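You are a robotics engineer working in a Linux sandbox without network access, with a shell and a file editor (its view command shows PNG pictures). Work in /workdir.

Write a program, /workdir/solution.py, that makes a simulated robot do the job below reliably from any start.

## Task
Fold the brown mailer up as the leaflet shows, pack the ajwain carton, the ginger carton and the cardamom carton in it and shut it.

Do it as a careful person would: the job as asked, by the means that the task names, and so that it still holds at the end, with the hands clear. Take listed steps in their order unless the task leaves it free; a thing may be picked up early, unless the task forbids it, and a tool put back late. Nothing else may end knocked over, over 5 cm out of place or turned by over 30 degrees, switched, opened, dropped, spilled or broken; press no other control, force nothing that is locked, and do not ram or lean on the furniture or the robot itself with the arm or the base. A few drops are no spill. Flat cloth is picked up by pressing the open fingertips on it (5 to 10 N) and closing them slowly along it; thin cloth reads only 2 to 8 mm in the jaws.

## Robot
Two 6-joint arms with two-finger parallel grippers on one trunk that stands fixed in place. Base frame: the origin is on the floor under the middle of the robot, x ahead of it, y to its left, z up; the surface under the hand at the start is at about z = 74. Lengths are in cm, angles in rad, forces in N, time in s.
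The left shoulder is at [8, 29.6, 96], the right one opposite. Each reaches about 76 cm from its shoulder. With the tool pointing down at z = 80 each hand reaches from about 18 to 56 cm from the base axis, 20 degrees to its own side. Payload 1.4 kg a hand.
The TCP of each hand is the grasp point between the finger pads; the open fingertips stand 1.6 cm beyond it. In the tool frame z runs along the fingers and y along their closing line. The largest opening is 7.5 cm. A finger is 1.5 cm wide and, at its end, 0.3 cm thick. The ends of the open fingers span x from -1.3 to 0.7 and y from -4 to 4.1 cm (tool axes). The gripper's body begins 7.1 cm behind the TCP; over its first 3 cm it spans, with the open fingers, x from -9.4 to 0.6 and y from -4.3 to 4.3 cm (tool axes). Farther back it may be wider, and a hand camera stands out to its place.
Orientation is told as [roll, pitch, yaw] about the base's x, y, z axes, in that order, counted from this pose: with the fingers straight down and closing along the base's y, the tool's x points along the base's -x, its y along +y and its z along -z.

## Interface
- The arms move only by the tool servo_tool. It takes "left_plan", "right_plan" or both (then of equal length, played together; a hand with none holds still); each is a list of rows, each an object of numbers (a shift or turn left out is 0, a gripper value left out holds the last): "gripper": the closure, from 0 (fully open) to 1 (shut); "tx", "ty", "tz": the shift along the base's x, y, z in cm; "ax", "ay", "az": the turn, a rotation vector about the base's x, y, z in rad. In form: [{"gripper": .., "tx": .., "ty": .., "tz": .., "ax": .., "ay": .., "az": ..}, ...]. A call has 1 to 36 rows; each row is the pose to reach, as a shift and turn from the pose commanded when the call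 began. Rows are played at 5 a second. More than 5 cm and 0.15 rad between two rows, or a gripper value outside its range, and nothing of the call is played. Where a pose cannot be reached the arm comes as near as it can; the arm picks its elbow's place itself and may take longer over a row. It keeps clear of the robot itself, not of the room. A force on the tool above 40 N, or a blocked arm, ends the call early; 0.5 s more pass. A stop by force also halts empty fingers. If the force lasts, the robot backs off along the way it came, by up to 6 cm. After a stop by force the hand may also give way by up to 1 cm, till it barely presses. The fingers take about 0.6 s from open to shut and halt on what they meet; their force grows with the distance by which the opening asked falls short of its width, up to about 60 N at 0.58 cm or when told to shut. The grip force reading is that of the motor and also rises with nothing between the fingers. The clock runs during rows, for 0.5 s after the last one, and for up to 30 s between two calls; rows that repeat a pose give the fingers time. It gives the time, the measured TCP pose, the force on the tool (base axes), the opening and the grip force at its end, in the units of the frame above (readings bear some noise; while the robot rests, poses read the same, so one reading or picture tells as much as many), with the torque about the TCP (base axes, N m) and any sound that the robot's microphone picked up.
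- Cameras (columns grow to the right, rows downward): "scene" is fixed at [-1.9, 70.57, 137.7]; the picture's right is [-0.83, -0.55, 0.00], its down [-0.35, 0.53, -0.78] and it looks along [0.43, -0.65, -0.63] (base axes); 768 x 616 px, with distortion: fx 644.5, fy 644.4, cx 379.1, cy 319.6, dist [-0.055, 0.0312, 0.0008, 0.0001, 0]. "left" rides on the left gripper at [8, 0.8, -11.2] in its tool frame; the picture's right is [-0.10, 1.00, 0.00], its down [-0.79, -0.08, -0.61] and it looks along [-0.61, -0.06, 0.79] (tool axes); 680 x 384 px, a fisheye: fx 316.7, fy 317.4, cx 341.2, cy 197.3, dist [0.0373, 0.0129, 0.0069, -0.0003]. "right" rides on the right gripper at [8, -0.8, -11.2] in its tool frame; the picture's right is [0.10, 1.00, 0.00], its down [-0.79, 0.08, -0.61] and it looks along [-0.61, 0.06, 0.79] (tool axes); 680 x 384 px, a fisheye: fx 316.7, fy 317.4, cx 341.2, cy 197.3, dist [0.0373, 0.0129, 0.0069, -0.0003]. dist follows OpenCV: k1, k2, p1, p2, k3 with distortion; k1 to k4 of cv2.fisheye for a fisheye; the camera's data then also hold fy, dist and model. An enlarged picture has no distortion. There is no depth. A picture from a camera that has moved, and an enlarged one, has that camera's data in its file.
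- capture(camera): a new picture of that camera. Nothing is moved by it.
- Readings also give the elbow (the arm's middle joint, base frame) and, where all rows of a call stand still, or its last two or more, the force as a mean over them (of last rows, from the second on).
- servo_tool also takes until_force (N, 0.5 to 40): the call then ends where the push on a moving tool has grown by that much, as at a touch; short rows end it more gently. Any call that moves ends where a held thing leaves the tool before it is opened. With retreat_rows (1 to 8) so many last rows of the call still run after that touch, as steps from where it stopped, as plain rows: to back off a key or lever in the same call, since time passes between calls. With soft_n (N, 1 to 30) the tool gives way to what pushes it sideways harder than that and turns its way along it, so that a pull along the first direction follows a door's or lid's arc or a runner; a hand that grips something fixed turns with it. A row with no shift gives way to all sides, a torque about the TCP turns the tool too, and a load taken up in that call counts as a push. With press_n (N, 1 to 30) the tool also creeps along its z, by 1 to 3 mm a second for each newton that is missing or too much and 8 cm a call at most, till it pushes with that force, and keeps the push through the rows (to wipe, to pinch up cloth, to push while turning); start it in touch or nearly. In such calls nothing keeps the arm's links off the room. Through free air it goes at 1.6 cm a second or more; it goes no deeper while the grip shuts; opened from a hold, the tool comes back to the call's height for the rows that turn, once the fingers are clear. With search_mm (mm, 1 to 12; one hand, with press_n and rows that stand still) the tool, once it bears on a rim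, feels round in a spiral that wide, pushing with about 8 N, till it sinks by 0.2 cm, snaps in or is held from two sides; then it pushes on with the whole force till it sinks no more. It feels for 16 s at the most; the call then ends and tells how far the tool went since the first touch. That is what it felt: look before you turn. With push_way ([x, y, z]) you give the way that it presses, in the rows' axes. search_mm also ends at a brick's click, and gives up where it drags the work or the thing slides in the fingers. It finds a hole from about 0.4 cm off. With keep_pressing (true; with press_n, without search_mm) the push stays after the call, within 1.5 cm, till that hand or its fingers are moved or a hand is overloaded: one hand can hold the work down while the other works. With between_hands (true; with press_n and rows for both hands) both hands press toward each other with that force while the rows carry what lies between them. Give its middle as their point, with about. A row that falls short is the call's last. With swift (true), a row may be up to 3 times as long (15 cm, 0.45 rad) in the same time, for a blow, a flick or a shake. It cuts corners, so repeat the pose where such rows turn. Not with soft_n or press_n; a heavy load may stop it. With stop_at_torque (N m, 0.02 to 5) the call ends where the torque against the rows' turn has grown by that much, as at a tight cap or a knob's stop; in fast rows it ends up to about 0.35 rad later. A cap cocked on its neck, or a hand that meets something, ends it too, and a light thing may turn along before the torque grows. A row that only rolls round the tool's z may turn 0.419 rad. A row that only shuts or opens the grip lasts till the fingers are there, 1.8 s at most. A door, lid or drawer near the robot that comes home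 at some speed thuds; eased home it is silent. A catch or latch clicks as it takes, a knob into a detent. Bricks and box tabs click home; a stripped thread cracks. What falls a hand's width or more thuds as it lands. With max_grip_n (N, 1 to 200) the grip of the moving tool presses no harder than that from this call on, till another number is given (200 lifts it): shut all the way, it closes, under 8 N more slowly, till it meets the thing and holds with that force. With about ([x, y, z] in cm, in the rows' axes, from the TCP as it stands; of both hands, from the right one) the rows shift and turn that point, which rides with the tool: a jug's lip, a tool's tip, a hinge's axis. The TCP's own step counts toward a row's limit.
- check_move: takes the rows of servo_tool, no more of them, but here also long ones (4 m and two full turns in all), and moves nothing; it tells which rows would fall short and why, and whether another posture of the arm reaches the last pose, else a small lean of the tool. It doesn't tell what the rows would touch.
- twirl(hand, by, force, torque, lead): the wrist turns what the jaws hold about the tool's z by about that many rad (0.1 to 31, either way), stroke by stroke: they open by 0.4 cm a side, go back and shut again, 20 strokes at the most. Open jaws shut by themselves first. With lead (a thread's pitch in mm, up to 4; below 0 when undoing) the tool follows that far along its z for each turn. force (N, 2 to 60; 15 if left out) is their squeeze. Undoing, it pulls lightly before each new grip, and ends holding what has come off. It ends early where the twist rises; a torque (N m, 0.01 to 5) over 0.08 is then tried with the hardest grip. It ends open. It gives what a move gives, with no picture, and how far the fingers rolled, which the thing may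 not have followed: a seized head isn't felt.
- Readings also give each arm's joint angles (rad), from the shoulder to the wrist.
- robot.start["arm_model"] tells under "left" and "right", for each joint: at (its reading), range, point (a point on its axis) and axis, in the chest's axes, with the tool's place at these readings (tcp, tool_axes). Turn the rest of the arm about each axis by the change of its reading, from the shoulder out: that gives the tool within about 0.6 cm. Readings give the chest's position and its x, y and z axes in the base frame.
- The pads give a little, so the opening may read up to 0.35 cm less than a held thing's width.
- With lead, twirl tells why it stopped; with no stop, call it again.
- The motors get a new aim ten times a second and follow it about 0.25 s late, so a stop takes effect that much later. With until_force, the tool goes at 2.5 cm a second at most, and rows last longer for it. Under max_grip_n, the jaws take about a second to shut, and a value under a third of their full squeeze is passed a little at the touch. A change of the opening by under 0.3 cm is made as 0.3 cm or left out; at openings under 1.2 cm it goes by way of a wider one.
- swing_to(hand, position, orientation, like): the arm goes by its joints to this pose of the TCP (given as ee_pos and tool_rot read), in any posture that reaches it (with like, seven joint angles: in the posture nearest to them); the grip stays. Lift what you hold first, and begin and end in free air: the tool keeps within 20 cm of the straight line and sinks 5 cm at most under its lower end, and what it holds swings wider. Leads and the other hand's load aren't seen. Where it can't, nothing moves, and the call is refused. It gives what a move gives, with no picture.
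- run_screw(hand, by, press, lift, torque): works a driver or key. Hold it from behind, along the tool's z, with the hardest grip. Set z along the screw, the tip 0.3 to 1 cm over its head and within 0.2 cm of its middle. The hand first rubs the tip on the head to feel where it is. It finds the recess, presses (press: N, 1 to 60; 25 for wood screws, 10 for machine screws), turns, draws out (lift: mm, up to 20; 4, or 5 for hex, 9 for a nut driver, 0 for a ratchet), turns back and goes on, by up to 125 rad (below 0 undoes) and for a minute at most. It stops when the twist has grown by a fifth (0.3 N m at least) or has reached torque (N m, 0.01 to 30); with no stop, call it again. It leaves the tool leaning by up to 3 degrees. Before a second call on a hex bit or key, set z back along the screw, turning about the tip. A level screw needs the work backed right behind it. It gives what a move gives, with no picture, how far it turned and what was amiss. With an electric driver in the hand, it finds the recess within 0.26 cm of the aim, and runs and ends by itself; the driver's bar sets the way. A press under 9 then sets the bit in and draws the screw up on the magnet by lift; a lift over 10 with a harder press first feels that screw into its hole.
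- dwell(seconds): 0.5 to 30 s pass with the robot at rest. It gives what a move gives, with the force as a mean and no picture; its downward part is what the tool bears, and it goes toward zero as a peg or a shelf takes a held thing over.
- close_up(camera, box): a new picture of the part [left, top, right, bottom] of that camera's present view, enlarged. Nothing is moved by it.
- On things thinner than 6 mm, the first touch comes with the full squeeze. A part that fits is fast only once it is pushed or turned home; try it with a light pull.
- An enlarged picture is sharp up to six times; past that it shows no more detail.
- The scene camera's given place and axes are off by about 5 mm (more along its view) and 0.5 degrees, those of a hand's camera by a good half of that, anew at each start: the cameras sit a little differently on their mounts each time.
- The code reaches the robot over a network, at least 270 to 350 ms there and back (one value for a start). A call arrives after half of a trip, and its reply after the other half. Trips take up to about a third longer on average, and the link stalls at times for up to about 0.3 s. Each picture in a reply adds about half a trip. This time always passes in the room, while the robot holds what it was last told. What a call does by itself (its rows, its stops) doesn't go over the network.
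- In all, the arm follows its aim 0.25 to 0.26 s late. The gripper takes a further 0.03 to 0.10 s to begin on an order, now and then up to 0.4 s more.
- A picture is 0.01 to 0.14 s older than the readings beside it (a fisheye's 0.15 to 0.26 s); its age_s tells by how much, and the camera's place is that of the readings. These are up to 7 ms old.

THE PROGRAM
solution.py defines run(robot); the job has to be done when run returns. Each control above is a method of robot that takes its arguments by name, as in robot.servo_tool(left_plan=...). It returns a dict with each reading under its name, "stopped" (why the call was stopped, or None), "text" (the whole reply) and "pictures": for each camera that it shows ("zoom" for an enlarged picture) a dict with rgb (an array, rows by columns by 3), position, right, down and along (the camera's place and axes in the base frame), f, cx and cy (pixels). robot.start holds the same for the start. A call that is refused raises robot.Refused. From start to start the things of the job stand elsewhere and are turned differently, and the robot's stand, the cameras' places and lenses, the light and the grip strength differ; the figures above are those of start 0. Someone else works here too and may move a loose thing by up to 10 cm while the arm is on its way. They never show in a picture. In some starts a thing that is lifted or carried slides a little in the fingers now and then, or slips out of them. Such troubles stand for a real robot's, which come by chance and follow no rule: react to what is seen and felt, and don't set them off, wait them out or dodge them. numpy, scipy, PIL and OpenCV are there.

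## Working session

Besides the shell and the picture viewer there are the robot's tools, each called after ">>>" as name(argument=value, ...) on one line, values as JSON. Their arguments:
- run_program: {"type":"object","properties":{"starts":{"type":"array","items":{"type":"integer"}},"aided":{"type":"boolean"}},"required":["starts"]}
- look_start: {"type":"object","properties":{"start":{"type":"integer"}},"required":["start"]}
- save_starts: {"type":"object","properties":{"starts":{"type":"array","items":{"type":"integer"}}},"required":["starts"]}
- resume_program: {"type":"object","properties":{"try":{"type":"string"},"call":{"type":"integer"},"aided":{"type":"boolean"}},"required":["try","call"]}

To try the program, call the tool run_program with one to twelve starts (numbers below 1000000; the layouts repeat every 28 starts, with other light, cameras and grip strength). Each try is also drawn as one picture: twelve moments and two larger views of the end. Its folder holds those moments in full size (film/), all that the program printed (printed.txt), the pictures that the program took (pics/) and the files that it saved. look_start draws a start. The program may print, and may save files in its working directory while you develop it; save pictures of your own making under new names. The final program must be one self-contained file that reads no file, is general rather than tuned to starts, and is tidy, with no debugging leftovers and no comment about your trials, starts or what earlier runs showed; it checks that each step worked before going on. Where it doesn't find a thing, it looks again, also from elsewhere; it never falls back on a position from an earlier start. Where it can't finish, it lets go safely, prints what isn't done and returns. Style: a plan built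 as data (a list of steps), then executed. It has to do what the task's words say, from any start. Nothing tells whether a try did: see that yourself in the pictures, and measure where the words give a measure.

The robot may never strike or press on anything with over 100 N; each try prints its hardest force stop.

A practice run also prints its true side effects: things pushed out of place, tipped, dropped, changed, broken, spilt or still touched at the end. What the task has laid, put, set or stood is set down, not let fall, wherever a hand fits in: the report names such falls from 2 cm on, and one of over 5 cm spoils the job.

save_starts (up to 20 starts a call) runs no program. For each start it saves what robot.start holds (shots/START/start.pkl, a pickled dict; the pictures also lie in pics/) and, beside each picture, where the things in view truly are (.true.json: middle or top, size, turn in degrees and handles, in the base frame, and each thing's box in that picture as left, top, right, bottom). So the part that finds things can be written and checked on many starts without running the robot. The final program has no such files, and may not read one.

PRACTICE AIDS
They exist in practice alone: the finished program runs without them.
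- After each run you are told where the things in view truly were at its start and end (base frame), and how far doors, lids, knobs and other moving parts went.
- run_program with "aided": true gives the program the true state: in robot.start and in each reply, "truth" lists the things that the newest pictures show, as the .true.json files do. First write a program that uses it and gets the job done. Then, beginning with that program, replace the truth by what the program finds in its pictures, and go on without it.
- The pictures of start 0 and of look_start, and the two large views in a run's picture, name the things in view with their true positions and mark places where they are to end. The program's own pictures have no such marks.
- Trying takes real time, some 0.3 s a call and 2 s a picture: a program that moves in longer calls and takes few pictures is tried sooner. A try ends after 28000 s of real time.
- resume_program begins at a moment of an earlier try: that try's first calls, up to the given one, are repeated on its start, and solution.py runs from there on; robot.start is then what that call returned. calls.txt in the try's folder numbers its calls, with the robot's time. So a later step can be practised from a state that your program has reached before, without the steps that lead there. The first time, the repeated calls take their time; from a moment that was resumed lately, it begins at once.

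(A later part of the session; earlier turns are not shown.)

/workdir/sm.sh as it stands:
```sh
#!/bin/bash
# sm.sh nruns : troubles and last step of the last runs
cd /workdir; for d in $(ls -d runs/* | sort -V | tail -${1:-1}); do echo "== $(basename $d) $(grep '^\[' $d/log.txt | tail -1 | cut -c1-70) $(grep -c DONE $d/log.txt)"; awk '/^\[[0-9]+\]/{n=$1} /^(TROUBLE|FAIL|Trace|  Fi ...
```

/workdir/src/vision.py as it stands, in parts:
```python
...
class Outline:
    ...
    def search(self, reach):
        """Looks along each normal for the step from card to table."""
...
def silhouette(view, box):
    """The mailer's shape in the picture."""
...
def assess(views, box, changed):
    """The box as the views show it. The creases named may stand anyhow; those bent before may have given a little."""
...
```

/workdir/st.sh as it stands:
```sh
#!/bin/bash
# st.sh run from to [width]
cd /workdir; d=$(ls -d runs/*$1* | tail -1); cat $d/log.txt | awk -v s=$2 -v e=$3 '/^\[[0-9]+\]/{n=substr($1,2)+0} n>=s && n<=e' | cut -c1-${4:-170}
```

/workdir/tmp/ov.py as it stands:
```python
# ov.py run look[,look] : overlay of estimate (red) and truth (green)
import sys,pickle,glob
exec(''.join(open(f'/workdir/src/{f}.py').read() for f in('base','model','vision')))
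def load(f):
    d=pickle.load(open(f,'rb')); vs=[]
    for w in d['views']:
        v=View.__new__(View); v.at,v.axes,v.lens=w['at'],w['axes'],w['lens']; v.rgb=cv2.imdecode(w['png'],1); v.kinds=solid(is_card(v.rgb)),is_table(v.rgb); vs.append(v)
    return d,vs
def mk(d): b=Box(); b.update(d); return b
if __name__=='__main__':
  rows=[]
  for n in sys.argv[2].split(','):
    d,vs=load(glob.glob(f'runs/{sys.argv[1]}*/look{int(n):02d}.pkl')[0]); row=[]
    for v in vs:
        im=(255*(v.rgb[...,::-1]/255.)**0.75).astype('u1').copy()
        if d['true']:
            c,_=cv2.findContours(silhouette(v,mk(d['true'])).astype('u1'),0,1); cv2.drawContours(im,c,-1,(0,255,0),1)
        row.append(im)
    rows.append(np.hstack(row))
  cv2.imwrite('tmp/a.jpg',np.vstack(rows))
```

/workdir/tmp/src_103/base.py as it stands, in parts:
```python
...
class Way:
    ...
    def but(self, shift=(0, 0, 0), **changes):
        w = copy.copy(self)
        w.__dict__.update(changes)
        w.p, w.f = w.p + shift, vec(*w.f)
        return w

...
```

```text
truly, parts that move: brown mailer left lid wing turns from 90 (shut) to 0 (open) degrees: 0 at the start, -5 to 150 on the way, 89.4 at the end; brown mailer left back ear turns from 90 (shut) to 0 (open) degrees: 0 at the start, -68.7 to 151.6 on the way, 89.5 at the end; brown mailer left inner wall turns from 90 (shut) to 0 (open) degrees: 0 at the start, 0 to 110.2 on the way, 85.7 at the end; brown mailer left wall top turns from 90 (shut) to 0 (open) degrees: 0 at the start, 0 to 99 on the way, 93.7 at the end; brown mailer left outer wall turns from 90 (shut) to 0 (open) degrees: -0 at the start, -0 to 90.3 on the way, 89.6 at the end; brown mailer front wall turns from 90 (shut) to 0 (open) degrees: 0 at the start, 0 to 151.1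 on the way, 89.4 at the end; brown mailer right front ear turns from 90 (shut) to 0 (open) degrees: -0 at the start, -43.9 to 155.1 on the way, 89.5 at the end; brown mailer lid turns from 90 (shut) to 0 (open) degrees: -0 at the start, -33.8 to 91.5 on the way, 91.5 at the end

start 42: the program ran to its end; ended at 1158 s after 539 calls; force stops 1, the hardest at 56 N; side effects: none; picture: runs/104_start42/film.png
truly, at the start (base frame, cm): brown mailer middle [36.5, -8.1, 74.1], turned -61.0 degrees; ajwain carton middle [32.1, 26.6, 74.8], turned 167.0 degrees; brown mailer inside top [36.9, -7.9, 74.3], turned -61.0 degrees; ginger carton middle [57.3, 28.2, 74.8], turned -66.0 degrees; cardamom carton middle [42.1, -37.0, 74.8], turned 128.0 degrees; brown mailer left inner wall middle [26.1, 10.6, 74.1], turned to 0.0 degrees (shut 90.0, open 0.0); brown mailer left wall top middle [28.0, 7.2, 74.1], turned to 0.0 degrees (shut 90.0, open 0.0); brown mailer left outer wall middle [30.0, 3.7, 74.1], turned to -0.0 degrees (shut 90.0, open 0.0); brown mailer left back ear middle [38.7, 6.8, 74.1], turned to 0.0 degrees (shut 90.0, open 0.0); brown mailer front wall middle [28.4, -12.6, 74.1], turned to 0.0 degrees (shut 90.0, open 0.0); brown mailer left lid wing middle [47.1, 10.8, 74.1], turned to 0.0 degrees (shut 90.0, open 0.0); brown mailer left front ear middle [22.7, -2.0, 74.1], turned to -0.0 degrees (shut 90.0, open 0.0); brown mailer right front ear middle [34.3, -23.1, 74.1], turned to -0.0 degrees (shut 90.0, open 0.0); brown mailer right outer wall middle [43.1, -19.9, 74.1], turned to -0.0 degrees (shut 90.0, open 0.0); brown mailer back wall middle [44.7, -3.6, 74.1], turned to -0.0 degrees (shut 90.0, open 0.0); brown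 mailer right wall top middle [45.0, -23.4, 74.1], turned to 0.0 degrees (shut 90.0, open 0.0)
truly, at the end (base frame, cm): brown mailer middle [41.0, -1.3, 74.1], turned -90.0 degrees; ajwain carton middle [41.8, -7.4, 75.1], turned -176.0 degrees; brown mailer inside top [41.4, -1.3, 74.3], turned -90.0 degrees; ginger carton middle [41.8, 4.1, 75.1], turned -4.0 degrees; cardamom carton middle [41.2, -1.5, 75.1], turned -179.0 degrees; brown mailer left lid wing middle [48.2, 10.2, 86.7], turned to -1.0 degrees (shut 90.0, open 0.0); brown mailer left wall top middle [40.9, 8.3, 81.5], turned to 90.1 degrees (shut 90.0, open 0.0); brown mailer left outer wall middle [40.9, 8.6, 77.8], turned to 89.6 degrees (shut 90.0, open 0.0); brown mailer left inner wall middle [40.9, 7.9, 77.9], turned to 89.4 degrees (shut 90.0, open 0.0); brown mailer left front ear middle [37.8, 8.2, 77.7], turned to 89.5 degrees (shut 90.0, open 0.0); brown mailer right lid wing middle [48.2, -12.6, 86.7], turned to 1.1 degrees (shut 90.0, open 0.0); brown mailer right wall top middle [41.0, -10.8, 81.4], turned to 91.3 degrees (shut 90.0, open 0.0); brown mailer right front ear middle [37.9, -10.8, 77.7], turned to 89.5 degrees (shut 90.0, open 0.0); brown mailer right outer wall middle [41.0, -11.1, 77.8], turned to 89.6 degrees (shut 90.0, open 0.0); brown mailer tuck flap middle [50.0, -1.2, 95.3], turned to 12.1 degrees (shut 90.0, open 0.0); brown mailer right inner wall middle [41.0, -10.4, 77.8], turned to 88.2 degrees (shut 90.0, open 0.0)
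truly, parts that move: brown mailer left inner wall turns from 90 (shut) to 0 (open) degrees: 0 at the start, 0 to 106.2 on the way, 89.4 at the end; brown mailer left wall top turns from 90 (shut) to 0 (open) degrees: 0 at the start, 0 to 99.2 on the way, 90.1 at the end; brown mailer left outer wall turns from 90 (shut) to 0 (open) degrees: -0 at the start, -0 to 90.3 on the way, 89.6 at the end; brown mailer left back ear turns from 90 (shut) to 0 (open) degrees: 0 at the start, -69.7 to 152.1 on the way, 89.5 at the end; brown mailer front wall turns from 90 (shut) to 0 (open) degrees: 0 at the start, 0 to 153.3 on the way, 89.4 at the end; brown mailer left lid wing turns from 90 (shut) to 0 (open) degrees: 0 at the start, -7.7 to 0.1 on the way, -1 at the end; brown mailer left front ear turns from 90 (shut) to 0 (open) degrees: -0 at the start, -51.9 to 151 on the way, 89.5 at the end; brown mailer right front ear turns from 90 (shut) to 0 (open) degrees: -0 at the start, -51.9 to 159.8 on the way, 89.5 at the end

start 43: the program ran to its end; ended at 842 s after 356 calls; force stops 0; side effects: none; picture: runs/104_start43/film.png
truly, at the start (base frame, cm): brown mailer middle [43.4, 12.4, 74.1], turned 48.0 degrees; ajwain carton middle [32.1, 44.7, 74.8], turned -98.0 degrees; brown mailer inside top [43.1, 12.7, 74.3], turned 48.0 degrees; ginger carton middle [41.9, 47.8, 74.8], turned -37.0 degrees; cardamom carton middle [44.5, -16.1, 74.8], turned -113.0 degrees; brown mailer left inner wall middle [29.0, -3.5, 74.1], turned to 0.0 degrees (shut 90.0, open 0.0); brown mailer left wall top middle [31.6, -0.6, 74.1], turned to 0.0 degrees (shut 90.0, open 0.0); brown mailer left outer wall middle [34.3, 2.4, 74.1], turned to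 -0.0 degrees (shut 90.0, open 0.0); brown mailer left back ear middle [28.5, 9.6, 74.1], turned to 0.0 degrees (shut 90.0, open 0.0); brown mailer tuck flap middle [23.2, 30.6, 74.1], turned to -0.0 degrees (shut 90.0, open 0.0); brown mailer lid middle [29.7, 24.8, 74.1], turned to -0.0 degrees (shut 90.0, open 0.0); brown mailer left front ear middle [42.1, -2.7, 74.1], turned to -0.0 degrees (shut 90.0, open 0.0); brown mailer left lid wing middle [22.1, 16.3, 74.1], turned to 0.0 degrees (shut 90.0, open 0.0); brown mailer right lid wing middle [37.4, 33.2, 74.1], turned to 0.0 degrees (shut 90.0, open 0.0); brown mailer back wall middle [36.5, 18.6, 74.1], turned to -0.0 degrees (shut 90.0, open 0.0); brown mailer right back ear middle [44.6, 27.4, 74.1], turned to 0.0 degrees (shut 90.0, open 0.0)
truly, at the end (base frame, cm): brown mailer middle [40.6, 0.2, 74.1], turned -90.0 degrees; ajwain carton middle [32.1, 44.7, 74.8], turned -98.0 degrees; brown mailer inside top [41.0, 0.2, 74.3], turned -90.0 degrees; ginger carton middle [41.9, 47.8, 74.8], turned -37.0 degrees; cardamom carton middle [39.0, -45.6, 74.8], turned 178.0 degrees; brown mailer left lid wing middle [48.0, 11.6, 86.6], turned to -1.0 degrees (shut 90.0, open 0.0); brown mailer right lid wing middle [48.1, -11.2, 86.7], turned to 1.3 degrees (shut 90.0, open 0.0); brown mailer left inner wall middle [40.4, 21.1, 77.5], turned to 1.1 degrees (shut 90.0, open 0.0); brown mailer right inner wall middle [40.8, -20.7, 77.6], turned to 1.2 degrees (shut 90.0, open 0.0); brown mailer left wall top middle [40.4, 17.4, 76.3], turned to 1.0 degrees (shut 90.0, open 0.0); brown mailer right wall top middle [40.7, -17.0, 76.3], turned to 1.1 degrees (shut 90.0, open 0.0); brown mailer left outer wall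 middle [40.5, 13.5, 75.2], turned to 15.9 degrees (shut 90.0, open 0.0); brown mailer left back ear middle [43.8, 9.8, 77.8], turned to 88.2 degrees (shut 90.0, open 0.0); brown mailer right outer wall middle [40.7, -13.2, 75.2], turned to 16.6 degrees (shut 90.0, open 0.0); brown mailer left front ear middle [37.4, 9.7, 77.7], turned to 88.3 degrees (shut 90.0, open 0.0); brown mailer right back ear middle [43.9, -9.3, 77.8], turned to 90.7 degrees (shut 90.0, open 0.0)
truly, parts that move: brown mailer left inner wall turns from 90 (shut) to 0 (open) degrees: 0 at the start, 0 to 8.3 on the way, 1.1 at the end; brown mailer left wall top turns from 90 (shut) to 0 (open) degrees: 0 at the start, 0 to 9.1 on the way, 1 at the end; brown mailer left outer wall turns from 90 (shut) to 0 (open) degrees: -0 at the start, -0 to 38.7 on the way, 15.9 at the end; brown mailer left back ear turns from 90 (shut) to 0 (open) degrees: 0 at the start, -71.9 to 151.5 on the way, 88.2 at the end; brown mailer tuck flap turns from 90 (shut) to 0 (open) degrees: -0 at the start, -0 to 36 on the way, 12.4 at the end; brown mailer lid turns from 90 (shut) to 0 (open) degrees: -0 at the start, -35.3 to 1.3 on the way, -14.2 at the end; brown mailer left front ear turns from 90 (shut) to 0 (open) degrees: -0 at the start, -40.6 to 151.4 on the way, 88.3 at the end; brown mailer left lid wing turns from 90 (shut) to 0 (open) degrees: 0 at the start, -7.3 to 0.1 on the way, -1 at the end

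start 45: the program ran to its end; ended at 171 s after 111 calls; force stops 0; side effects: none; picture: runs/104_start45/film.png
truly, at the start (base frame, cm): brown mailer middle [42.5, -2.1, 74.1], turned -95.0 degrees; ajwain carton middle [39.5, 36.0, 74.8], turned -95.0 degrees; brown mailer inside top [42.9, -2.2, 74.3], turned -95.0 degrees; ginger carton middle [57.6, 39.5, 74.8], turned 38.0 degrees; cardamom carton middle [51.5, -37.9, 74.8], turned -41.0 degrees; brown mailer right front ear middle [32.4, -13.3, 74.1], turned to -0.0 degrees (shut 90.0, open 0.0); brown mailer front wall middle [33.3, -1.3, 74.1], turned to -0.0 degrees (shut 90.0, open 0.0); brown mailer right outer wall middle [41.4, -15.6, 74.1], turned to -0.0 degrees (shut 90.0, open 0.0); brown mailer left front ear middle [34.5, 10.6, 74.1], turned to -0.0 degrees (shut 90.0, open 0.0); brown mailer left inner wall middle [44.4, 19.2, 74.1], turned to 0.0 degrees (shut 90.0, open 0.0); brown mailer left wall top middle [44.1, 15.3, 74.1], turned to 0.0 degrees (shut 90.0, open 0.0); brown mailer right wall top middle [41.0, -19.5, 74.1], turned to 0.0 degrees (shut 90.0, open 0.0); brown mailer left outer wall middle [43.7, 11.3, 74.1], turned to -0.0 degrees (shut 90.0, open 0.0); brown mailer right inner wall middle [40.7, -23.4, 74.1], turned to 0.0 degrees (shut 90.0, open 0.0); brown mailer right back ear middle [50.6, -14.9, 74.1], turned to 0.0 degrees (shut 90.0, open 0.0); brown mailer back wall middle [51.8, -2.9, 74.1], turned to -0.0 degrees (shut 90.0, open 0.0)
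truly, at the end (base frame, cm): brown mailer middle [42.5, -2.1, 74.1], turned -95.0 degrees; ajwain carton middle [39.4, 45.5, 74.8], turned -180.0 degrees; brown mailer inside top [42.9, -2.2, 74.3], turned -95.0 degrees; ginger carton middle [57.6, 39.5, 74.8], turned 38.0 degrees; cardamom carton middle [51.5, -37.9, 74.8], turned -41.0 degrees; brown mailer right inner wall middle [40.7, -23.4, 74.1], turned to 0.0 degrees (shut 90.0, open 0.0); brown mailer right wall top middle [41.0, -19.5, 74.1], turned to 0.0 degrees (shut 90.0, open 0.0); brown mailer right outer wall middle [41.4, -15.6, 74.1], turned to -0.0 degrees (shut 90.0, open 0.0); brown mailer right back ear middle [50.6, -14.9, 74.1], turned to 0.0 degrees (shut 90.0, open 0.0); brown mailer right front ear middle [32.4, -13.3, 74.1], turned to -0.0 degrees (shut 90.0, open 0.0); brown mailer left inner wall middle [44.4, 19.2, 74.1], turned to 0.0 degrees (shut 90.0, open 0.0); brown mailer left wall top middle [44.1, 15.3, 74.1], turned to 0.0 degrees (shut 90.0, open 0.0); brown mailer left front ear middle [34.5, 10.6, 74.1], turned to -0.0 degrees (shut 90.0, open 0.0); brown mailer right lid wing middle [59.9, -15.1, 74.1], turned to 0.0 degrees (shut 90.0, open 0.0); brown mailer left outer wall middle [43.7, 11.3, 74.1], turned to -0.0 degrees (shut 90.0, open 0.0); brown mailer back wall middle [51.8, -2.9, 74.1], turned to -0.0 degrees (shut 90.0, open 0.0)
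truly, parts that move: brown mailer right front ear turns from 90 (shut) to 0 (open) degrees: -0 at the start, -0 to -0 on the way, -0 at the end; brown mailer front wall turns from 90 (shut) to 0 (open) degrees: -0 at the start, -0 to -0 on the way, -0 at the end; brown mailer right outer wall turns from 90 (shut) to 0 (open) degrees: -0 at the start, -0 to -0 on the way, -0 at the end; brown mailer left front ear turns from 90 (shut) to 0 (open) degrees: -0 at the start, -0 to -0 on the way, -0 at the end; brown mailer left inner wall turns from 90 (shut) to 0 (open) degrees: 0 at the start, 0 to 0 on the way, 0 at the end; brown mailer left wall top turns from 90 (shut) to 0 (open) degrees: 0 at the start, 0 to 0 on the way, 0 at the end; brown mailer right wall top turns from 90 (shut) to 0 (open) degrees: 0 at the start, 0 to 0 on the way, 0 at the end; brown mailer left outer wall turns from 90 (shut) to 0 (open) degrees: -0 at the start, -0 to -0 on the way, -0 at the end

start 46: the program ran to its end; ended at 1257 s after 589 calls; force stops 0; side effects: none; picture: runs/104_start46/film.png
truly, at the start (base frame, cm): brown mailer middle [33.2, 0.0, 74.1], turned -112.0 degrees; ajwain carton middle [57.1, 18.7, 74.8], turned 146.0 degrees; brown mailer inside top [33.6, -0.2, 74.3], turned -112.0 degrees; ginger carton middle [36.2, 32.7, 74.8], turned 143.0 degrees; cardamom carton middle [42.6, -28.7, 74.8], turned 168.0 degrees; brown mailer left wall top middle [39.8, 16.2, 74.1], turned to 0.0 degrees (shut 90.0, open 0.0); brown mailer left inner wall middle [41.3, 19.8, 74.1], turned to 0.0 degrees (shut 90.0, open 0.0); brown mailer left front ear middle [29.3, 14.5, 74.1], turned to -0.0 degrees (shut 90.0, open 0.0); brown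 mailer left outer wall middle [38.3, 12.5, 74.1], turned to -0.0 degrees (shut 90.0, open 0.0); brown mailer right outer wall middle [28.2, -12.6, 74.1], turned to -0.0 degrees (shut 90.0, open 0.0); brown mailer right front ear middle [20.2, -7.7, 74.1], turned to -0.0 degrees (shut 90.0, open 0.0); brown mailer right wall top middle [26.7, -16.3, 74.1], turned to 0.0 degrees (shut 90.0, open 0.0); brown mailer front wall middle [24.6, 3.4, 74.1], turned to -0.0 degrees (shut 90.0, open 0.0); brown mailer right inner wall middle [25.2, -19.9, 74.1], turned to 0.0 degrees (shut 90.0, open 0.0); brown mailer right back ear middle [37.2, -14.6, 74.1], turned to 0.0 degrees (shut 90.0, open 0.0); brown mailer left back ear middle [46.2, 7.7, 74.1], turned to 0.0 degrees (shut 90.0, open 0.0)
truly, at the end (base frame, cm): brown mailer middle [41.0, 0.0, 74.1], turned -93.0 degrees; brown mailer right wall top middle [40.5, -9.5, 81.5], turned to 89.9 degrees (shut 90.0, open 0.0); brown mailer left wall top middle [41.5, 9.5, 81.4], turned to 93.8 degrees (shut 90.0, open 0.0); brown mailer right outer wall middle [40.5, -9.8, 77.8], turned to 89.6 degrees (shut 90.0, open 0.0); brown mailer left front ear middle [38.3, 9.7, 77.7], turned to 89.5 degrees (shut 90.0, open 0.0); brown mailer left outer wall middle [41.5, 9.8, 77.8], turned to 89.6 degrees (shut 90.0, open 0.0); brown mailer right inner wall middle [40.5, -9.1, 77.9], turned to 89.5 degrees (shut 90.0, open 0.0); brown mailer right lid wing middle [40.8, -8.7, 78.5], turned to 91.0 degrees (shut 90.0, open 0.0); brown mailer left lid wing middle [41.7, 8.7, 78.5], turned to 90.2 degrees (shut 90.0, open 0.0); brown mailer left inner wall middle [41.5, 9.1, 77.8], turned to 85.6 degrees (shut 90.0, open 0.0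); brown mailer lid middle [41.0, 0.0, 81.2], turned to 91.5 degrees (shut 90.0, open 0.0); brown mailer front wall middle [35.3, 0.3, 77.8], turned to 89.4 degrees (shut 90.0, open 0.0); brown mailer tuck flap middle [35.6, 0.3, 77.7], turned to 88.2 degrees (shut 90.0, open 0.0); brown mailer back wall middle [46.6, -0.3, 77.8], turned to 91.0 degrees (shut 90.0, open 0.0)
truly, parts that move: brown mailer left wall top turns from 90 (shut) to 0 (open) degrees: 0 at the start, 0 to 98.7 on the way, 93.8 at the end; brown mailer left inner wall turns from 90 (shut) to 0 (open) degrees: 0 at the start, 0 to 108.3 on the way, 85.6 at the end; brown mailer left front ear turns from 90 (shut) to 0 (open) degrees: -0 at the start, -52.1 to 152.6 on the way, 89.5 at the end; brown mailer left outer wall turns from 90 (shut) to 0 (open) degrees: -0 at the start, -0 to 90.3 on the way, 89.6 at the end; brown mailer right outer wall turns from 90 (shut) to 0 (open) degrees: -0 at the start, -0 to 90.3 on the way, 89.6 at the end; brown mailer right front ear turns from 90 (shut) to 0 (open) degrees: -0 at the start, -52.1 to 156.8 on the way, 89.5 at the end; brown mailer right wall top turns from 90 (shut) to 0 (open) degrees: 0 at the start, 0 to 99.5 on the way, 89.9 at the end; brown mailer front wall turns from 90 (shut) to 0 (open) degrees: -0 at the start, -0 to 153.4 on the way, 89.4 at the end

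start 49: the program ran to its end; ended at 908 s after 421 calls; force stops 0; side effects: none; picture: runs/104_start49/film.png
truly, at the start (base frame, cm): brown mailer middle [44.2, -9.6, 74.1], turned -24.0 degrees; ajwain carton middle [23.2, 13.3, 74.8], turned 24.0 degrees; brown mailer inside top [44.4, -9.2, 74.3], turned -24.0 degrees; ginger carton middle [25.4, 33.5, 74.8], turned -61.0 degrees; cardamom carton middle [22.4, -41.4, 74.8], turned -121.0 degrees; brown mailer left back ear middle [37.0, 3.7, 74.1], turned to 0.0 degrees (shut 90.0, open 0.0); brown mailer left lid wing middle [41.3, 11.9, 74.1], turned to 0.0 degrees (shut 90.0, open 0.0); brown mailer left wall top middle [28.2, -2.4, 74.1], turned to 0.0 degrees (shut 90.0, open 0.0); brown mailer left inner wall middle [24.7, -0.8, 74.1], turned to 0.0 degrees (shut 90.0, open 0.0); brown mailer left outer wall middle [31.9, -4.1, 74.1], turned to -0.0 degrees (shut 90.0, open 0.0); brown mailer front wall middle [40.4, -18.0, 74.1], turned to 0.0 degrees (shut 90.0, open 0.0); brown mailer left front ear middle [29.5, -13.0, 74.1], turned to -0.0 degrees (shut 90.0, open 0.0); brown mailer back wall middle [48.0, -1.1, 74.1], turned to -0.0 degrees (shut 90.0, open 0.0); brown mailer lid middle [51.7, 7.3, 74.1], turned to -0.0 degrees (shut 90.0, open 0.0); brown mailer right front ear middle [51.4, -22.8, 74.1], turned to -0.0 degrees (shut 90.0, open 0.0); brown mailer tuck flap middle [55.3, 15.3, 74.1], turned to -0.0 degrees (shut 90.0, open 0.0)
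truly, at the end (base frame, cm): brown mailer middle [39.9, -0.4, 74.1], turned -90.0 degrees; ajwain carton middle [38.7, 45.6, 74.8], turned 180.0 degrees; brown mailer inside top [40.3, -0.4, 74.3], turned -90.0 degrees; ginger carton middle [52.9, 45.7, 74.8], turned 0.0 degrees; cardamom carton middle [29.9, -41.6, 74.8], turned -121.0 degrees; brown mailer right lid wing middle [46.2, -11.8, 86.9], turned to 9.6 degrees (shut 90.0, open 0.0); brown mailer left lid wing middle [46.7, 11.0, 86.8], turned to -0.4 degrees (shut 90.0, open 0.0); brown mailer right inner wall middle [39.8, -21.3, 77.3], turned to 1.1 degrees (shut 90.0, open 0.0); brown mailer left inner wall middle [39.9, 20.6, 77.4], turned to 1.0 degrees (shut 90.0, open 0.0); brown mailer right wall top middle [39.8, -17.6, 76.2], turned to 1.0 degrees (shut 90.0, open 0.0); brown mailer left wall top middle [39.9, 16.8, 76.2], turned to 1.0 degrees (shut 90.0, open 0.0); brown mailer right outer wall middle [39.8, -13.8, 75.1], turned to 15.2 degrees (shut 90.0, open 0.0); brown mailer left outer wall middle [39.9, 13.0, 75.1], turned to 15.5 degrees (shut 90.0, open 0.0); brown mailer right back ear middle [43.1, -9.8, 77.7], turned to 90.8 degrees (shut 90.0, open 0.0); brown mailer left back ear middle [43.1, 9.1, 77.7], turned to 89.0 degrees (shut 90.0, open 0.0); brown mailer right front ear middle [36.7, -9.8, 77.7], turned to 91.4 degrees (shut 90.0, open 0.0)
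truly, parts that move: brown mailer left back ear turns from 90 (shut) to 0 (open) degrees: 0 at the start, -55.8 to 152.9 on the way, 89 at the end; brown mailer left lid wing turns from 90 (shut) to 0 (open) degrees: 0 at the start, -0.4 to 0 on the way, -0.4 at the end; brown mailer left wall top turns from 90 (shut) to 0 (open) degrees: 0 at the start, 0 to 9.4 on the way, 1 at the end; brown mailer left inner wall turns from 90 (shut) to 0 (open) degrees: 0 at the start, 0 to 8.7 on the way, 1 at the end; brown mailer left outer wall turns from 90 (shut) to 0 (open) degrees: -0 at the start, -0 to 38.1 on the way, 15.5 at the end; brown mailer front wall turns from 90 (shut) to 0 (open) degrees: 0 at the start, 0 to 150.4 on the way, 89 at the end; brown mailer left front ear turns from 90 (shut) to 0 (open) degrees: -0 at the start, -41.3 to 155 on the way, 90.1 at the end; brown mailer back wall turns from 90 (shut) to 0 (open) degrees: -0 at the start, -0 to 154.4 on the way, 88.5 at the end

start 53: the program ran to its end; ended at 1143 s after 526 calls; force stops 0; side effects: none; picture: runs/104_start53/film.png
truly, at the start (base frame, cm): brown mailer middle [41.3, 16.7, 74.1], turned -145.0 degrees; ajwain carton middle [27.0, 41.6, 74.8], turned 64.0 degrees; brown mailer inside top [41.5, 16.4, 74.3], turned -145.0 degrees; ginger carton middle [46.3, 41.7, 74.8], turned -140.0 degrees; cardamom carton middle [30.6, -21.5, 74.8], turned -80.0 degrees; brown mailer right inner wall middle [23.8, 4.3, 74.1], turned to 0.0 degrees (shut 90.0, open 0.0); brown mailer right wall top middle [27.0, 6.6, 74.1], turned to 0.0 degrees (shut 90.0, open 0.0); brown mailer right outer wall middle [30.3, 8.9, 74.1], turned to -0.0 degrees (shut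 90.0, open 0.0); brown mailer right back ear middle [36.8, 2.3, 74.1], turned to 0.0 degrees (shut 90.0, open 0.0); brown mailer right front ear middle [26.2, 17.2, 74.1], turned to -0.0 degrees (shut 90.0, open 0.0); brown mailer right lid wing middle [42.6, -4.9, 74.1], turned to 0.0 degrees (shut 90.0, open 0.0); brown mailer front wall middle [35.9, 24.3, 74.1], turned to 0.0 degrees (shut 90.0, open 0.0); brown mailer back wall middle [46.7, 9.1, 74.1], turned to -0.0 degrees (shut 90.0, open 0.0); brown mailer left front ear middle [45.8, 31.1, 74.1], turned to -0.0 degrees (shut 90.0, open 0.0); brown mailer lid middle [52.0, 1.7, 74.1], turned to -0.0 degrees (shut 90.0, open 0.0); brown mailer left outer wall middle [52.3, 24.5, 74.1], turned to -0.0 degrees (shut 90.0, open 0.0)
truly, at the end (base frame, cm): brown mailer middle [40.9, -2.3, 74.1], turned -91.0 degrees; ajwain carton middle [41.3, -8.5, 75.1], turned 3.0 degrees; brown mailer inside top [41.3, -2.3, 74.3], turned -91.0 degrees; ginger carton middle [41.3, 3.1, 75.1], turned 179.0 degrees; cardamom carton middle [40.9, -2.7, 75.1], turned -180.0 degrees; brown mailer left lid wing middle [47.7, 9.0, 86.8], turned to 0.1 degrees (shut 90.0, open 0.0); brown mailer left wall top middle [41.0, 7.2, 81.5], turned to 90.1 degrees (shut 90.0, open 0.0); brown mailer right lid wing middle [47.4, -13.8, 86.8], turned to 0.9 degrees (shut 90.0, open 0.0); brown mailer right wall top middle [40.8, -11.9, 81.5], turned to 89.7 degrees (shut 90.0, open 0.0); brown mailer left outer wall middle [41.0, 7.5, 77.8], turned to 89.6 degrees (shut 90.0, open 0.0); brown mailer left inner wall middle [41.0, 6.8, 77.9], turned to 89.3 degrees (shut 90.0, open 0.0); brown mailer left front ear middle [37.9, 7.2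, 77.7], turned to 89.5 degrees (shut 90.0, open 0.0); brown mailer left back ear middle [44.2, 7.1, 77.7], turned to 89.5 degrees (shut 90.0, open 0.0); brown mailer right front ear middle [37.6, -11.8, 77.7], turned to 89.5 degrees (shut 90.0, open 0.0); brown mailer right outer wall middle [40.8, -12.2, 77.8], turned to 89.6 degrees (shut 90.0, open 0.0); brown mailer right inner wall middle [40.8, -11.5, 77.9], turned to 89.7 degrees (shut 90.0, open 0.0)
truly, parts that move: brown mailer right inner wall turns from 90 (shut) to 0 (open) degrees: 0 at the start, 0 to 110.9 on the way, 89.7 at the end; brown mailer right wall top turns from 90 (shut) to 0 (open) degrees: 0 at the start, 0 to 99.5 on the way, 89.7 at the end; brown mailer right outer wall turns from 90 (shut) to 0 (open) degrees: -0 at the start, -0 to 90.4 on the way, 89.6 at the end; brown mailer right back ear turns from 90 (shut) to 0 (open) degrees: 0 at the start, -44.1 to 157.2 on the way, 89.5 at the end; brown mailer right front ear turns from 90 (shut) to 0 (open) degrees: -0 at the start, -54.4 to 156.6 on the way, 89.5 at the end; brown mailer right lid wing turns from 90 (shut) to 0 (open) degrees: 0 at the start, 0 to 4.9 on the way, 0.9 at the end; brown mailer front wall turns from 90 (shut) to 0 (open) degrees: 0 at the start, 0 to 153.9 on the way, 89.4 at the end; brown mailer back wall turns from 90 (shut) to 0 (open) degrees: -0 at the start, -0 to 151.2 on the way, 89.4 at the end
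```

```bash
cd /workdir && ./sm.sh 12 150
```

```text
== 104_start28 [28] shut the lid call 540 t=1180 1
== 104_start30 [28] shut the lid call 540 t=1201 1
== 104_start33 [28] shut the lid call 558 t=1219 1
== 104_start38 [28] shut the lid call 576 t=1264 1
  [3] TROUBLE a move ended early: stopped in row 5 (right hand): the held thing left the tool; the commanded pose is now the measured one
== 104_start39 [28] shut the lid call 528 t=1188 1
== 104_start40 [28] shut the lid call 533 t=1210 1
== 104_start42 [24] push the cartons off the right wall call 493 t=1065 0
  [24] TROUBLE the finger did not get down along the right wall
  [24] TROUBLE the finger did not get down along the right wall
  [24] TROUBLE the finger did not get down along the right wall
  [24] TROUBLE the finger did not get down along the right wall
  [24] FAIL Trouble('the finger did not get down along the right wall')
== 104_start43 [16] set the back wall upright call 290 t=680 0
  [16] TROUBLE the back stands at 69 degrees
  [16] TROUBLE the back stands at 70 degrees
  [16] TROUBLE the back stands at 69 degrees
  [16] TROUBLE the back stands at 70 degrees
  [16] FAIL Trouble('the back stands at 70 degrees')
== 104_start45 [2] set the ginger carton aside call 65 t=98 0
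  [2] TROUBLE a move was refused: row 8 steps farther than a row can; nothing moved
  [2] TROUBLE a move was refused: row 8 steps farther than a row can; nothing moved
  [2] TROUBLE a move was refused: row 8 steps farther than a row can; nothing moved
  [2] TROUBLE a move was refused: row 8 steps farther than a row can; nothing moved
  [2] FAIL Trouble('a move was refused: row 8 steps farther than a row can; nothing moved')
== 104_start46 [28] shut the lid call 557 t=1189 1
== 104_start49 [16] set the back wall upright call 345 t=731 0
  [1] TROUBLE the jaws missed the ajwain carton
  [16] TROUBLE the back stands at 68 degrees
  [16] TROUBLE the back stands at 68 degrees
  [16] TROUBLE the back stands at 66 degrees
  [16] TROUBLE the back stands at 67 degrees
  [16] FAIL Trouble('the back stands at 67 degrees')
== 104_start53 [24] push the cartons off the right wall call 480 t=1051 0
  [24] TROUBLE the finger did not get down along the right wall
  [24] TROUBLE the finger did not get down along the right wall
  [24] TROUBLE the finger did not get down along the right wall
  [24] TROUBLE the finger did not get down along the right wall
  [24] FAIL Trouble('the finger did not get down along the right wall')
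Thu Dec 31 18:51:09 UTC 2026
```

```bash
cd /workdir && ./st.sh 104_start42 19 24 170; echo; ./st.sh 104_start53 22 24 170 | head -30; echo; ./st.sh 104_start45 2 2
```

```text
[19] pack the ajwain carton call 411 t=913
   TEXT every row is in reach
  saw ajwain [38.8 46.2 -0.8] err -0.6,0.3,0
   TEXT every row is in reach
  squeezed 4.94 |l -45.9,-3.7,0.3 P0,-0,2
  in jaws [ 1.2  0.1 -1.1] 4.94
  in jaws [ 1.2  0.1 -1.1] 4.94
  put ajw(3.3,0.7,1.5,0 tilt8) |l 3.5,-1.0,1.0 P0,0,-1
  look20 40.9,0.0,-91 leak0.2 err 0.0,0.0,-0.1
  end M0.0,0 y0 ajw(3.6,0.7,1.1,1)
[20] pack the ginger carton call 434 t=953
   TEXT every row is in reach
  saw ginger [52.5 46.   0. ] err -0.4,0.4,0
   TEXT every row is in reach
  squeezed 4.76 |l -46.2,9.3,0.4 P0,0,0
  in jaws [ 1.3  0.  -1.1] 4.76
  in jaws [ 1.4 -0.  -2.6] 4.76
  put gin(-3.6,0.5,1.5,-1 tilt9) |l -3.7,-1.0,1.0 P-0,-0,-0
  look21 41.0,-0.1,-91 leak4.3 err 0.1,-0.1,-0.1
  end M-0.1,-0.1 y0 gin(-3.8,0.5,1.1,-2)
[21] make room for the third carton call 456 t=991
  parted M-0.2,0.0 y0 ajw(6.0,0.8,1.1,4) gin(-5.4,0.7,1.1,-5) |r 0.1,1.2,0.8 P0,-0,1
  end gin(-5.3,0.7,1.1,-5)
[22] pack the cardamom carton call 461 t=1008
   TEXT every row is in reach
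  saw cardamom [ 38.6 -45.6   0. ] err -0.3,-0.1,0
   TEXT every row is in reach
  squeezed 4.42 |r 45.8,-2.0,0.6 P0,0,-1
  in jaws [0.9 0.1 0.8] 4.42
  in jaws [ 0.8  0.1 -0.4] 4.42
  put car(0.2,0.2,1.1,1) |r 0,-1.1,1.2 P-0,1,-2
  look22 41.0,0.1,-91 leak2.6 err 0.0,0,-0.1
  end M0,0 y0
[23] push the cartons off the left wall call 484 t=1044
  put M-0.1,0 y0 ajw(6.1,0.8,1.1,4) gin(-5.3,0.8,1.1,-5) car(0.3,0.1,1.1,1) |l -9.3,-1.2,1.1 P-0,-0,0
  put gin(-5.2,0.8,1.1,-4) |l -8.7,-1.3,1.0 P-0,-0,1
  put |l -22.0,-4.4,10.7 P-0,-0,2
  look23 41.1,0.1,-92 leak2.7 err 0.1,-0.1,-0.3
  end M-0.1,-0.1 y0
[24] push the cartons off the right wall call 493 t=1065
  put M0.0,-0.1 y0 gin(-5.2,0.7,1.1,-4) car(0.3,0.2,1.1,1) |r 9.1,-1.2,2.2 e-0.2,0.0,1.1 P-1,2,-6
  put
  put M0.4,-0.2 y0 ajw(6.1,0.9,1.1,4) gin(-5.3,0.8,1.1,-4) car(0.2,0.2,1.1,1) |r 22.3,-4.5,10.9 P-0,-1,1
TROUBLE the finger did not get down along the right wall
  fail
  look24 41.0,-0.2,-91 leak2.4 err 0.0,0,0.2
  put M0.1,0 y1 ajw(6.1,0.8,1.1,4) gin(-5.3,0.9,1.1,-4) car(0.2,0.2,1.1,0) |r 9.2,-1.2,2.2 e-0.1,0.0,1.1 P-1,2,-6
  put
  put M0.3,0 y1 gin(-5.4,0.8,1.1,-4) car(0.2,0.2,1.1,1) |r 22.0,-4.6,11.0 P-0,-0,0
TROUBLE the finger did not get down along the right wall
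  fail
  look25 41.0,-0.4,-91 leak2.5 err 0.1,0.1,-0.3
  put M0.1,-0.1 y0 gin(-5.3,0.8,1.1,-4) |r 9.2,-1.1,2.2 e-0.2,0.1,1.1 P-1,1,-5
  put
  put M0.3,-0.2 y0 |r 22.3,-4.5,10.7 P-0,-1,2
TROUBLE the finger did not get down along the right wall
  fail
  look26 40.8,-0.7,-90 leak2.2 err 0.0,0.0,-0.2
  put M0.1,0 y0 ajw(6.2,0.9,1.1,4) car(0.3,0.2,1.1,1) |r 9.2,-1.2,2.2 e-0.1,0.0,1.1 P-1,2,-6
  put
  put M0.4,0 y0 ajw(6.1,0.8,1.1,4) gin(-5.4,0.8,1.1,-4) car(0.2,0.2,1.1,1) |r 22.1,-4.6,10.9 P-0,-0,1
TROUBLE the finger did not get down along the right wall
  fail
FAIL Trouble('the finger did not get down along the right wall')
  fail

[22] pack the cardamom carton call 447 t=994
   TEXT every row is in reach
  saw cardamom [ 39.  -46.1  -0.4] err -1.0,-0.2,-1
   TEXT every row is in reach
  squeezed 4.46 |r 45.7,-2.2,0.4 P0,-0,0
  in jaws [ 1.  -0.2  0. ] 4.46
  in jaws [ 1.1 -0.1  0. ] 4.46
  put gin(-5.3,0.2,1.1,-2) car(0.4,0.0,1.1,1) |r 0.1,-1.1,0.7 P-0,0,-2
  look21 41.1,-0.3,-91 leak2.8 err -0.1,-0.1,-0.3 Lid:-14/-10 lbe:79/90
  end M-0.1,0.1 y0
[23] push the cartons off the left wall call 471 t=1031
  put M-0.2,0.1 y0 gin(-5.4,0.2,1.1,-2) |l -9.3,-1.3,1.2 P-0,0,-0
  put gin(-5.2,0.2,1.1,-1) |l -8.5,-1.3,1.1 P-0,0,-0
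  put |l -22.0,-4.7,10.7 P-0,-0,2
  look22 41.1,-0.2,-91 leak2.8 err -0.1,0,-0.5 Lid:-14/-10 lbe:79/90
  end M-0.1,0.1 y1
[24] push the cartons off the right wall call 480 t=1051
  put M0.1,0.1 y2 ajw(6.1,0.5,1.1,4) gin(-5.2,0.3,1.1,-1) car(0.4,0,1.1,0) |r 9.1,-0.9,2.2 e-0.2,0.3,1.1 P-1,2,-6
  put
  put M0.5,0.0 y1 ajw(6.2,0.5,1.1,5) gin(-5.2,0.3,1.1,0) car(0.4,0.0,1.1,1) |r 21.8,-4.3,11.1 P-0,0,-1
TROUBLE the finger did not get down along the right wall
  fail
  look23 41.0,-0.8,-91 leak2.6 err -0.1,-0.1,-0.3 Lid:-14/-10 lbe:79/90
  put M0.2,0.1 y1 ajw(6.1,0.5,1.1,4) gin(-5.3,0.4,1.1,-1) car(0.4,0,1.1,0) |r 9.1,-1.0,2.1 e-0.2,0.2,1.0 P-1,2,-6
  put
  put M0.5,0 y0 gin(-5.3,0.3,1.1,0) car(0.4,0.0,1.1,1) |r 22.0,-4.3,11.1 P-0,0,-2
TROUBLE the finger did not get down along the right wall
  fail
  look24 40.9,-1.2,-91 leak2.8 err -0.1,0,-0.2 Lid:-14/-9 lbe:79/90
  put M0.1,0.1 y0 ajw(6.2,0.5,1.1,5) |r 9.0,-0.9,2.2 e-0.4,0.3,1.1 P-1,2,-7

[2] set the ginger carton aside call 65 t=98
   TEXT every row is in reach
  saw ginger None
   TEXT every row is in reach
TROUBLE a move was refused: row 8 steps farther than a row can; nothing moved
  fail |l -39.0,7.6,6.9 P0,-0,0
  look2 42.2,-2.0,-95 leak0.1 err 0.0,0.0,-0.1
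   TEXT every row is in reach
  saw ginger None
   TEXT every row is in reach
TROUBLE a move was refused: row 8 steps farther than a row can; nothing moved
  fail M0.0,0 y0
  look3 42.2,-2.0,-95 leak0.1 err 0.0,0.0,-0.1
   TEXT every row is in reach
  saw ginger None
   TEXT every row is in reach
TROUBLE a move was refused: row 8 steps farther than a row can; nothing moved
  fail
  look4 42.2,-2.0,-95 leak0.2 err 0.0,0.1,-0.1
   TEXT every row is in reach
  saw ginger None
   TEXT every row is in reach
TROUBLE a move was refused: row 8 steps farther than a row can; nothing moved
  fail M0.1,0 y0
FAIL Trouble('a move was refused: row 8 steps farther than a row can; nothing moved')
  fail
```

```bash
cd /workdir && ./st.sh 104_start43 13 16 150 | grep -E '^\[|look|TROUB'; echo; ./st.sh 104_start49 13 16 150 | grep -E '^\[|look|TROUB'; for s in 28 30 33 38 39 40 46; do echo == $s; ./st.sh 104_start$s 23 24 130 | grep -v '^\[' | grep -v look; done
```

```text
[13] fold in the right back ear call 238 t=537
  look14 40.2,0.1,-90 leak0.4 err 0.1,-0.1,-0.1 Lid:-14/-18 lfe:92/88 lbe:93/88 rfe:90/94
[14] lift the edge of the left side call 253 t=586
  look15 40.3,-0.5,-91 leak0.2 err 0.2,0.0,-0.6 Lid:-14/-18 rfe:89/94
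[15] lift the edge of the right side call 272 t=634
  look16 40.5,0.4,-90 leak0.3 err 0.2,0.1,0.3 rfe:88/94 rbe:87/91
[16] set the back wall upright call 290 t=680
  look17 40.4,0.2,-90 leak1.0 err 0.2,0.0,0.0 B:69/88 lbe:93/88 rfe:88/94
TROUBLE the back stands at 69 degrees
  look18 40.5,0.2,-90 leak1.1 err 0.2,0.0,0.0 B:69/88 lbe:94/88 rfe:87/94
  look19 40.5,0.3,-90 leak1.0 err 0.2,0.1,0.2 B:70/87 lbe:97/88 rfe:86/94
TROUBLE the back stands at 70 degrees
  look20 40.5,0.3,-90 leak1.1 err 0.2,0.0,0.2 B:69/87 lbe:99/88 rfe:86/94
  look21 40.5,0.3,-90 leak1.0 err 0.1,0.1,0.4 B:69/87 lbe:102/88 rfe:85/94
TROUBLE the back stands at 69 degrees
  look22 40.5,0.3,-90 leak1.0 err 0.1,0.1,0.3 B:69/87 lbe:104/88 rfe:85/94
  look23 40.5,0.4,-89 leak1.0 err 0.2,0.0,0.5 B:70/88 lbe:106/88 rfe:84/94
TROUBLE the back stands at 70 degrees

[13] fold in the right back ear call 292 t=590
  look14 40.0,-0.1,-90 leak0.1 err 0.0,-0.1,0.4 lbe:83/89 rbe:86/91
[14] lift the edge of the left side call 307 t=638
  look15 40.2,-0.6,-91 leak0.0 err 0.0,-0.2,0.3 lbe:82/89 rbe:86/91
[15] lift the edge of the right side call 326 t=685
  look16 40.4,-0.5,-89 leak0.1 err 0.0,-0.2,0.8 lbe:82/89 rbe:86/91
[16] set the back wall upright call 345 t=731
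  look17 40.4,-0.5,-89 leak0.7 err 0.0,-0.2,0.7 B:68/87 Lid:-14/-9 lbe:82/89 rbe:86/91
TROUBLE the back stands at 68 degrees
  look18 40.4,-0.4,-89 leak0.6 err 0,-0.1,0.7 B:69/87 Lid:-14/-9 lbe:83/89 rbe:86/91
  look19 40.6,-0.3,-88 leak0.8 err 0.0,-0.1,0.3 B:68/88 Lid:-14/-9 lbe:83/89 rbe:86/91
TROUBLE the back stands at 68 degrees
  look20 40.6,-0.3,-88 leak0.8 err 0.0,-0.1,0.3 B:68/88 Lid:-14/-9 lbe:83/89 rbe:87/91
  look21 38.6,-0.3,-103 leak8.2 err 0.2,-0.2,0.3 B:66/86 Lid:-14/-8 lbe:84/89 rw:0/10
TROUBLE the back stands at 66 degrees
  look22 38.5,-0.3,-103 leak7.9 err 0.1,-0.2,0.2 B:64/86 Lid:-14/-8 lbe:84/89 rbe:97/91 rw:0/10
  look23 40.2,-0.1,-90 leak0.3 err 0,-0.2,0.2 Lid:-14/-9 lbe:84/89 rbe:96/91 rw:0/10
  look24 40.2,-0.1,-90 leak2.6 err 0.0,-0.2,0.3 B:67/88 Lid:-14/-9 lbe:84/89 rbe:97/91 rw:0/10
TROUBLE the back stands at 67 degrees
== 28
  put M-0.1,0 y0 car(0.3,0,1.1,0) |l -9.2,-1.1,1.3 P-0,-0,-0
  put M-0.2,0 y0 ajw(5.9,0.9,1.1,4) gin(-5.5,0.7,1.1,-2) car(0.4,0,1.1,0) |l -8.8,-1.4,0.9 P0,-0,1
  put |l -22.0,-4.6,10.7 P-0,-1,2
  end M-0.2,0 y1
  put M-0.1,-0.1 y1 ajw(5.8,1.0,1.1,3) car(0.3,0.1,1.1,0) |r 9.0,-0.9,1.4 P0,0,-1
  put ajw(5.5,1.1,1.1,1) car(0.4,0.1,1.1,0) |r 8.8,-1.5,1.0 P-0,0,-0
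  put |r 21.9,-4.6,11.1 P-0,1,-2
  end M-0.1,-0.1 y0
== 30
  squeezed 0.26 |r 4.1,-5.6,4.9 P-0,-0,0
  put M-0.3,-0.1 y-0 ajw(5.8,0.6,1.1,4) gin(-5.4,0.8,1.1,-5) car(0.2,0.2,1.1,0) |l -9.1,-1.0,1.1 P-0,0,-0
  put M-0.2,-0.1 y1 ajw(5.8,0.5,1.1,3) gin(-5.2,0.9,1.1,-4) car(0.1,0.2,1.1,-1) |l -8.6,-1.2,1.0 P-0,-0,1
  put |l -22.0,-4.5,10.9 P-0,-0,0
  end M-0.1,0.0 y1
  put M0.1,0.0 y1 ajw(5.7,0.5,1.1,3) gin(-5.3,0.8,1.1,-4) car(0,0.2,1.1,-1) |r 9.1,-1.0,1.3 P0,0,-1
  put M0,0.0 y1 ajw(5.5,0.5,1.1,2) gin(-5.3,0.9,1.1,-4) car(0.1,0.2,1.1,-1) |r 8.7,-1.2,1.0 P-0,-0,0
  put |r 22.2,-4.6,11.0 P-0,-0,0
  end M0.0,0.0 y0
== 33
  put M-0.2,0.1 y-0 gin(-5.9,0.7,1.1,-4) car(0.0,0.6,1.1,0) |l -9.2,-0.9,1.3 P0,0,-2
  put ajw(5.6,0.3,1.1,1) gin(-5.3,0.8,1.1,0) |l -8.5,-0.9,1.2 P0,0,-1
  put |l -22.2,-4.4,10.9 P0,-0,0
  end M-0.1,0.1 y-0
  put M0.3,0.1 y1 ajw(5.5,0.3,1.1,1) gin(-5.4,0.8,1.1,-1) car(0.1,0.6,1.1,0) |r 9.2,-1.2,1.1 P0,-0,1
  put ajw(5.3,0.4,1.1,0) gin(-5.4,0.9,1.1,-1) car(0,0.6,1.1,0) |r 8.8,-1.5,0.8 P0,-0,1
  put |r 22.0,-4.7,10.7 P0,-1,3
  end M0.0,0.0 y0
== 38
  put M-0.2,0.3 y0 ajw(5.9,0.5,1.1,4) gin(-5.7,-0.3,1.1,0) car(0.2,0.3,1.1,0) |l -9.2,-1.1,1.1 P-0,-0,1
  put gin(-5.5,-0.2,1.1,1) |l -8.7,-1.4,0.9 P-0,-0,1
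  put |l -22.1,-4.7,10.9 P-0,-0,1
  end M0.0,0.2 y0
  put M0.1,0.2 y0 ajw(5.8,0.6,1.1,4) gin(-5.5,-0.3,1.1,2) |r 9.2,-1.2,1.2 P0,-0,-0
  put M0.0,0.2 y0 ajw(5.4,0.7,1.1,1) gin(-5.4,-0.2,1.1,2) |r 8.6,-1.3,0.8 P0,-0,1
  put |r 22.0,-4.5,11.1 P-0,-0,-0
  end M-0.1,0.1 y0
== 39
  put ajw(5.6,0.7,1.1,2) gin(-5.9,0.3,1.1,-1) car(0.0,0.2,1.1,0) |l -9.1,-1.2,1.1 P-0,-0,0
  put gin(-5.4,0.4,1.1,1) |l -8.5,-1.3,0.9 P-0,-0,1
  put |l -22.1,-4.4,11.0 P-0,-0,0
  end M-0.1,-0.1 y-0
  put M0.1,-0.1 y-0 ajw(5.6,0.7,1.1,3) gin(-5.5,0.4,1.1,2) car(0.0,0.2,1.1,1) |r 9.2,-1.2,1.1 P1,-0,1
  put ajw(5.4,0.8,1.1,2) |r 8.6,-1.2,1.1 P-0,0,-0
  put |r 22.1,-4.6,10.9 P-0,0,0
  end M0,-0.1 y-1
== 40
  put M-0.2,-0.1 y-0 ajw(5.8,0.5,1.1,1) |l -9.2,-1.1,1.2 P-0,-0,-0
  put M-0.1,-0.1 y-0 ajw(5.7,0.5,1.1,1) gin(-5.5,0.7,1.1,-2) |l -8.7,-1.3,0.9 P0,-0,1
  put |l -22.1,-4.6,11.1 P0,0,-1
  end
  put M0.1,-0.1 y-0 ajw(5.8,0.5,1.1,2) gin(-5.5,0.6,1.1,-1) |r 9.2,-1.0,1.2 P0,-0,0
  put ajw(5.4,0.6,1.1,0) |r 8.7,-1.4,0.9 P-0,0,0
  put |r 22.1,-4.7,10.8 P-0,-1,2
  end M0,-0.1 y-0
== 46
  put M-0.1,-0.1 y-0 gin(-5.7,0.7,1.1,-5) car(0,0.7,1.1,0) |l -9.1,-1.0,1.3 P0,1,-2
  put M0.1,-0.1 y1 ajw(5.7,0.6,1.1,3) gin(-5.5,0.8,1.1,-4) car(-0.2,0.7,1.1,-1) |l -8.6,-1.1,1.1 P0,-0,0
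  put |l -22.0,-4.4,11.0 P0,0,-0
  end M0,-0.1 y1
  put M0.2,-0.1 y1 car(-0.2,0.7,1.1,0) |r 9.2,-1.1,1.0 P0,-0,1
  put M0.1,-0.1 y1 ajw(5.3,0.7,1.1,1) gin(-5.4,0.8,1.1,-4) car(-0.1,0.7,1.1,0) |r 8.6,-1.2,1.0 P-0,0,0
  put |r 21.7,-4.8,10.9 P0,0,0
  end M0,-0.1 y1
```

```bash
cd /workdir && cat > tmp/t5.py <<'E'
import sys,glob; sys.path.insert(0,'tmp')
from ov import *
rows=[]
for a in sys.argv[1:]:
    r,i=a.split(':'); f=glob.glob(f'runs/{r}/look{int(i):02d}.pkl')[0]
    d,vs=load(f); row=[]; b=assess(vs,mk(d['box']).but(d['expected']),list(d['expected']))
    for v in vs[-2:]:
        im=v.rgb[...,::-1].copy(); m=im.copy(); m[v.kinds[0]]=(0,0,255); m[v.kinds[1]]=(255,0,0)
        for bb,c in ((mk(d['true']),(0,255,0)),(b,(0,255,255))): cv2.drawContours(m,cv2.findContours(silhouette(v,bb).astype('u1'),0,1)[0],-1,c,2)
        row+= [cv2.resize(im,None,fx=.6,fy=.6),cv2.resize(m,None,fx=.6,fy=.6)]
    rows.append(np.hstack(row))
cv2.imwrite('tmp/a.jpg',np.vstack(rows))
E
python3 tmp/t5.py 104_start43:17 104_start49:17
grep -h -A0 'parted' runs/10[134]_*/log.txt | python3 -c "
import sys,re,numpy as np
o=[]
for l in sys.stdin:
    a=re.search(r'ajw\(([-\d.]+),([-\d.]+),[\d.]+,(-?\d+)',l); g=re.search(r'gin\(([-\d.]+),([-\d.]+),[\d.]+,(-?\d+)',l)
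    if a and g: o.append([float(x) for x in a.groups()+g.groups()])
o=np.array(o); c=(o[:,0]-2.5+o[:,3]+2.4)/2; print(len(o),c.round(2),c.mean(),c.std()); print((o[:,0]-o[:,3]-4.9).round(1))
v=np.r_[o[:,1],o[:,4]]; r=np.r_[o[:,2],-o[:,5]]; print(np.polyfit(v,r,1),v.mean(),v.std())"
```

```text
26 [-0.15  0.35 -0.4  -0.1  -0.05 -0.2  -0.05 -0.05 -0.15 -0.25 -0.2   0.15
 -0.15 -0.15 -0.15 -0.   -0.    0.15  0.1  -0.35 -0.05 -0.1  -0.1   0.25
 -0.05  0.35] -0.05192307692307701 0.18317749338507783
[6.1 6.3 6.4 6.4 6.3 6.2 6.5 6.1 6.3 6.7 6.6 6.7 6.3 6.3 6.5 6.6 6.6 6.5
 6.4 6.7 6.5 6.6 6.8 6.5 6.7 6.5]
[4.46390946 0.13376678] 0.48269230769230764 0.24785320860894958
```

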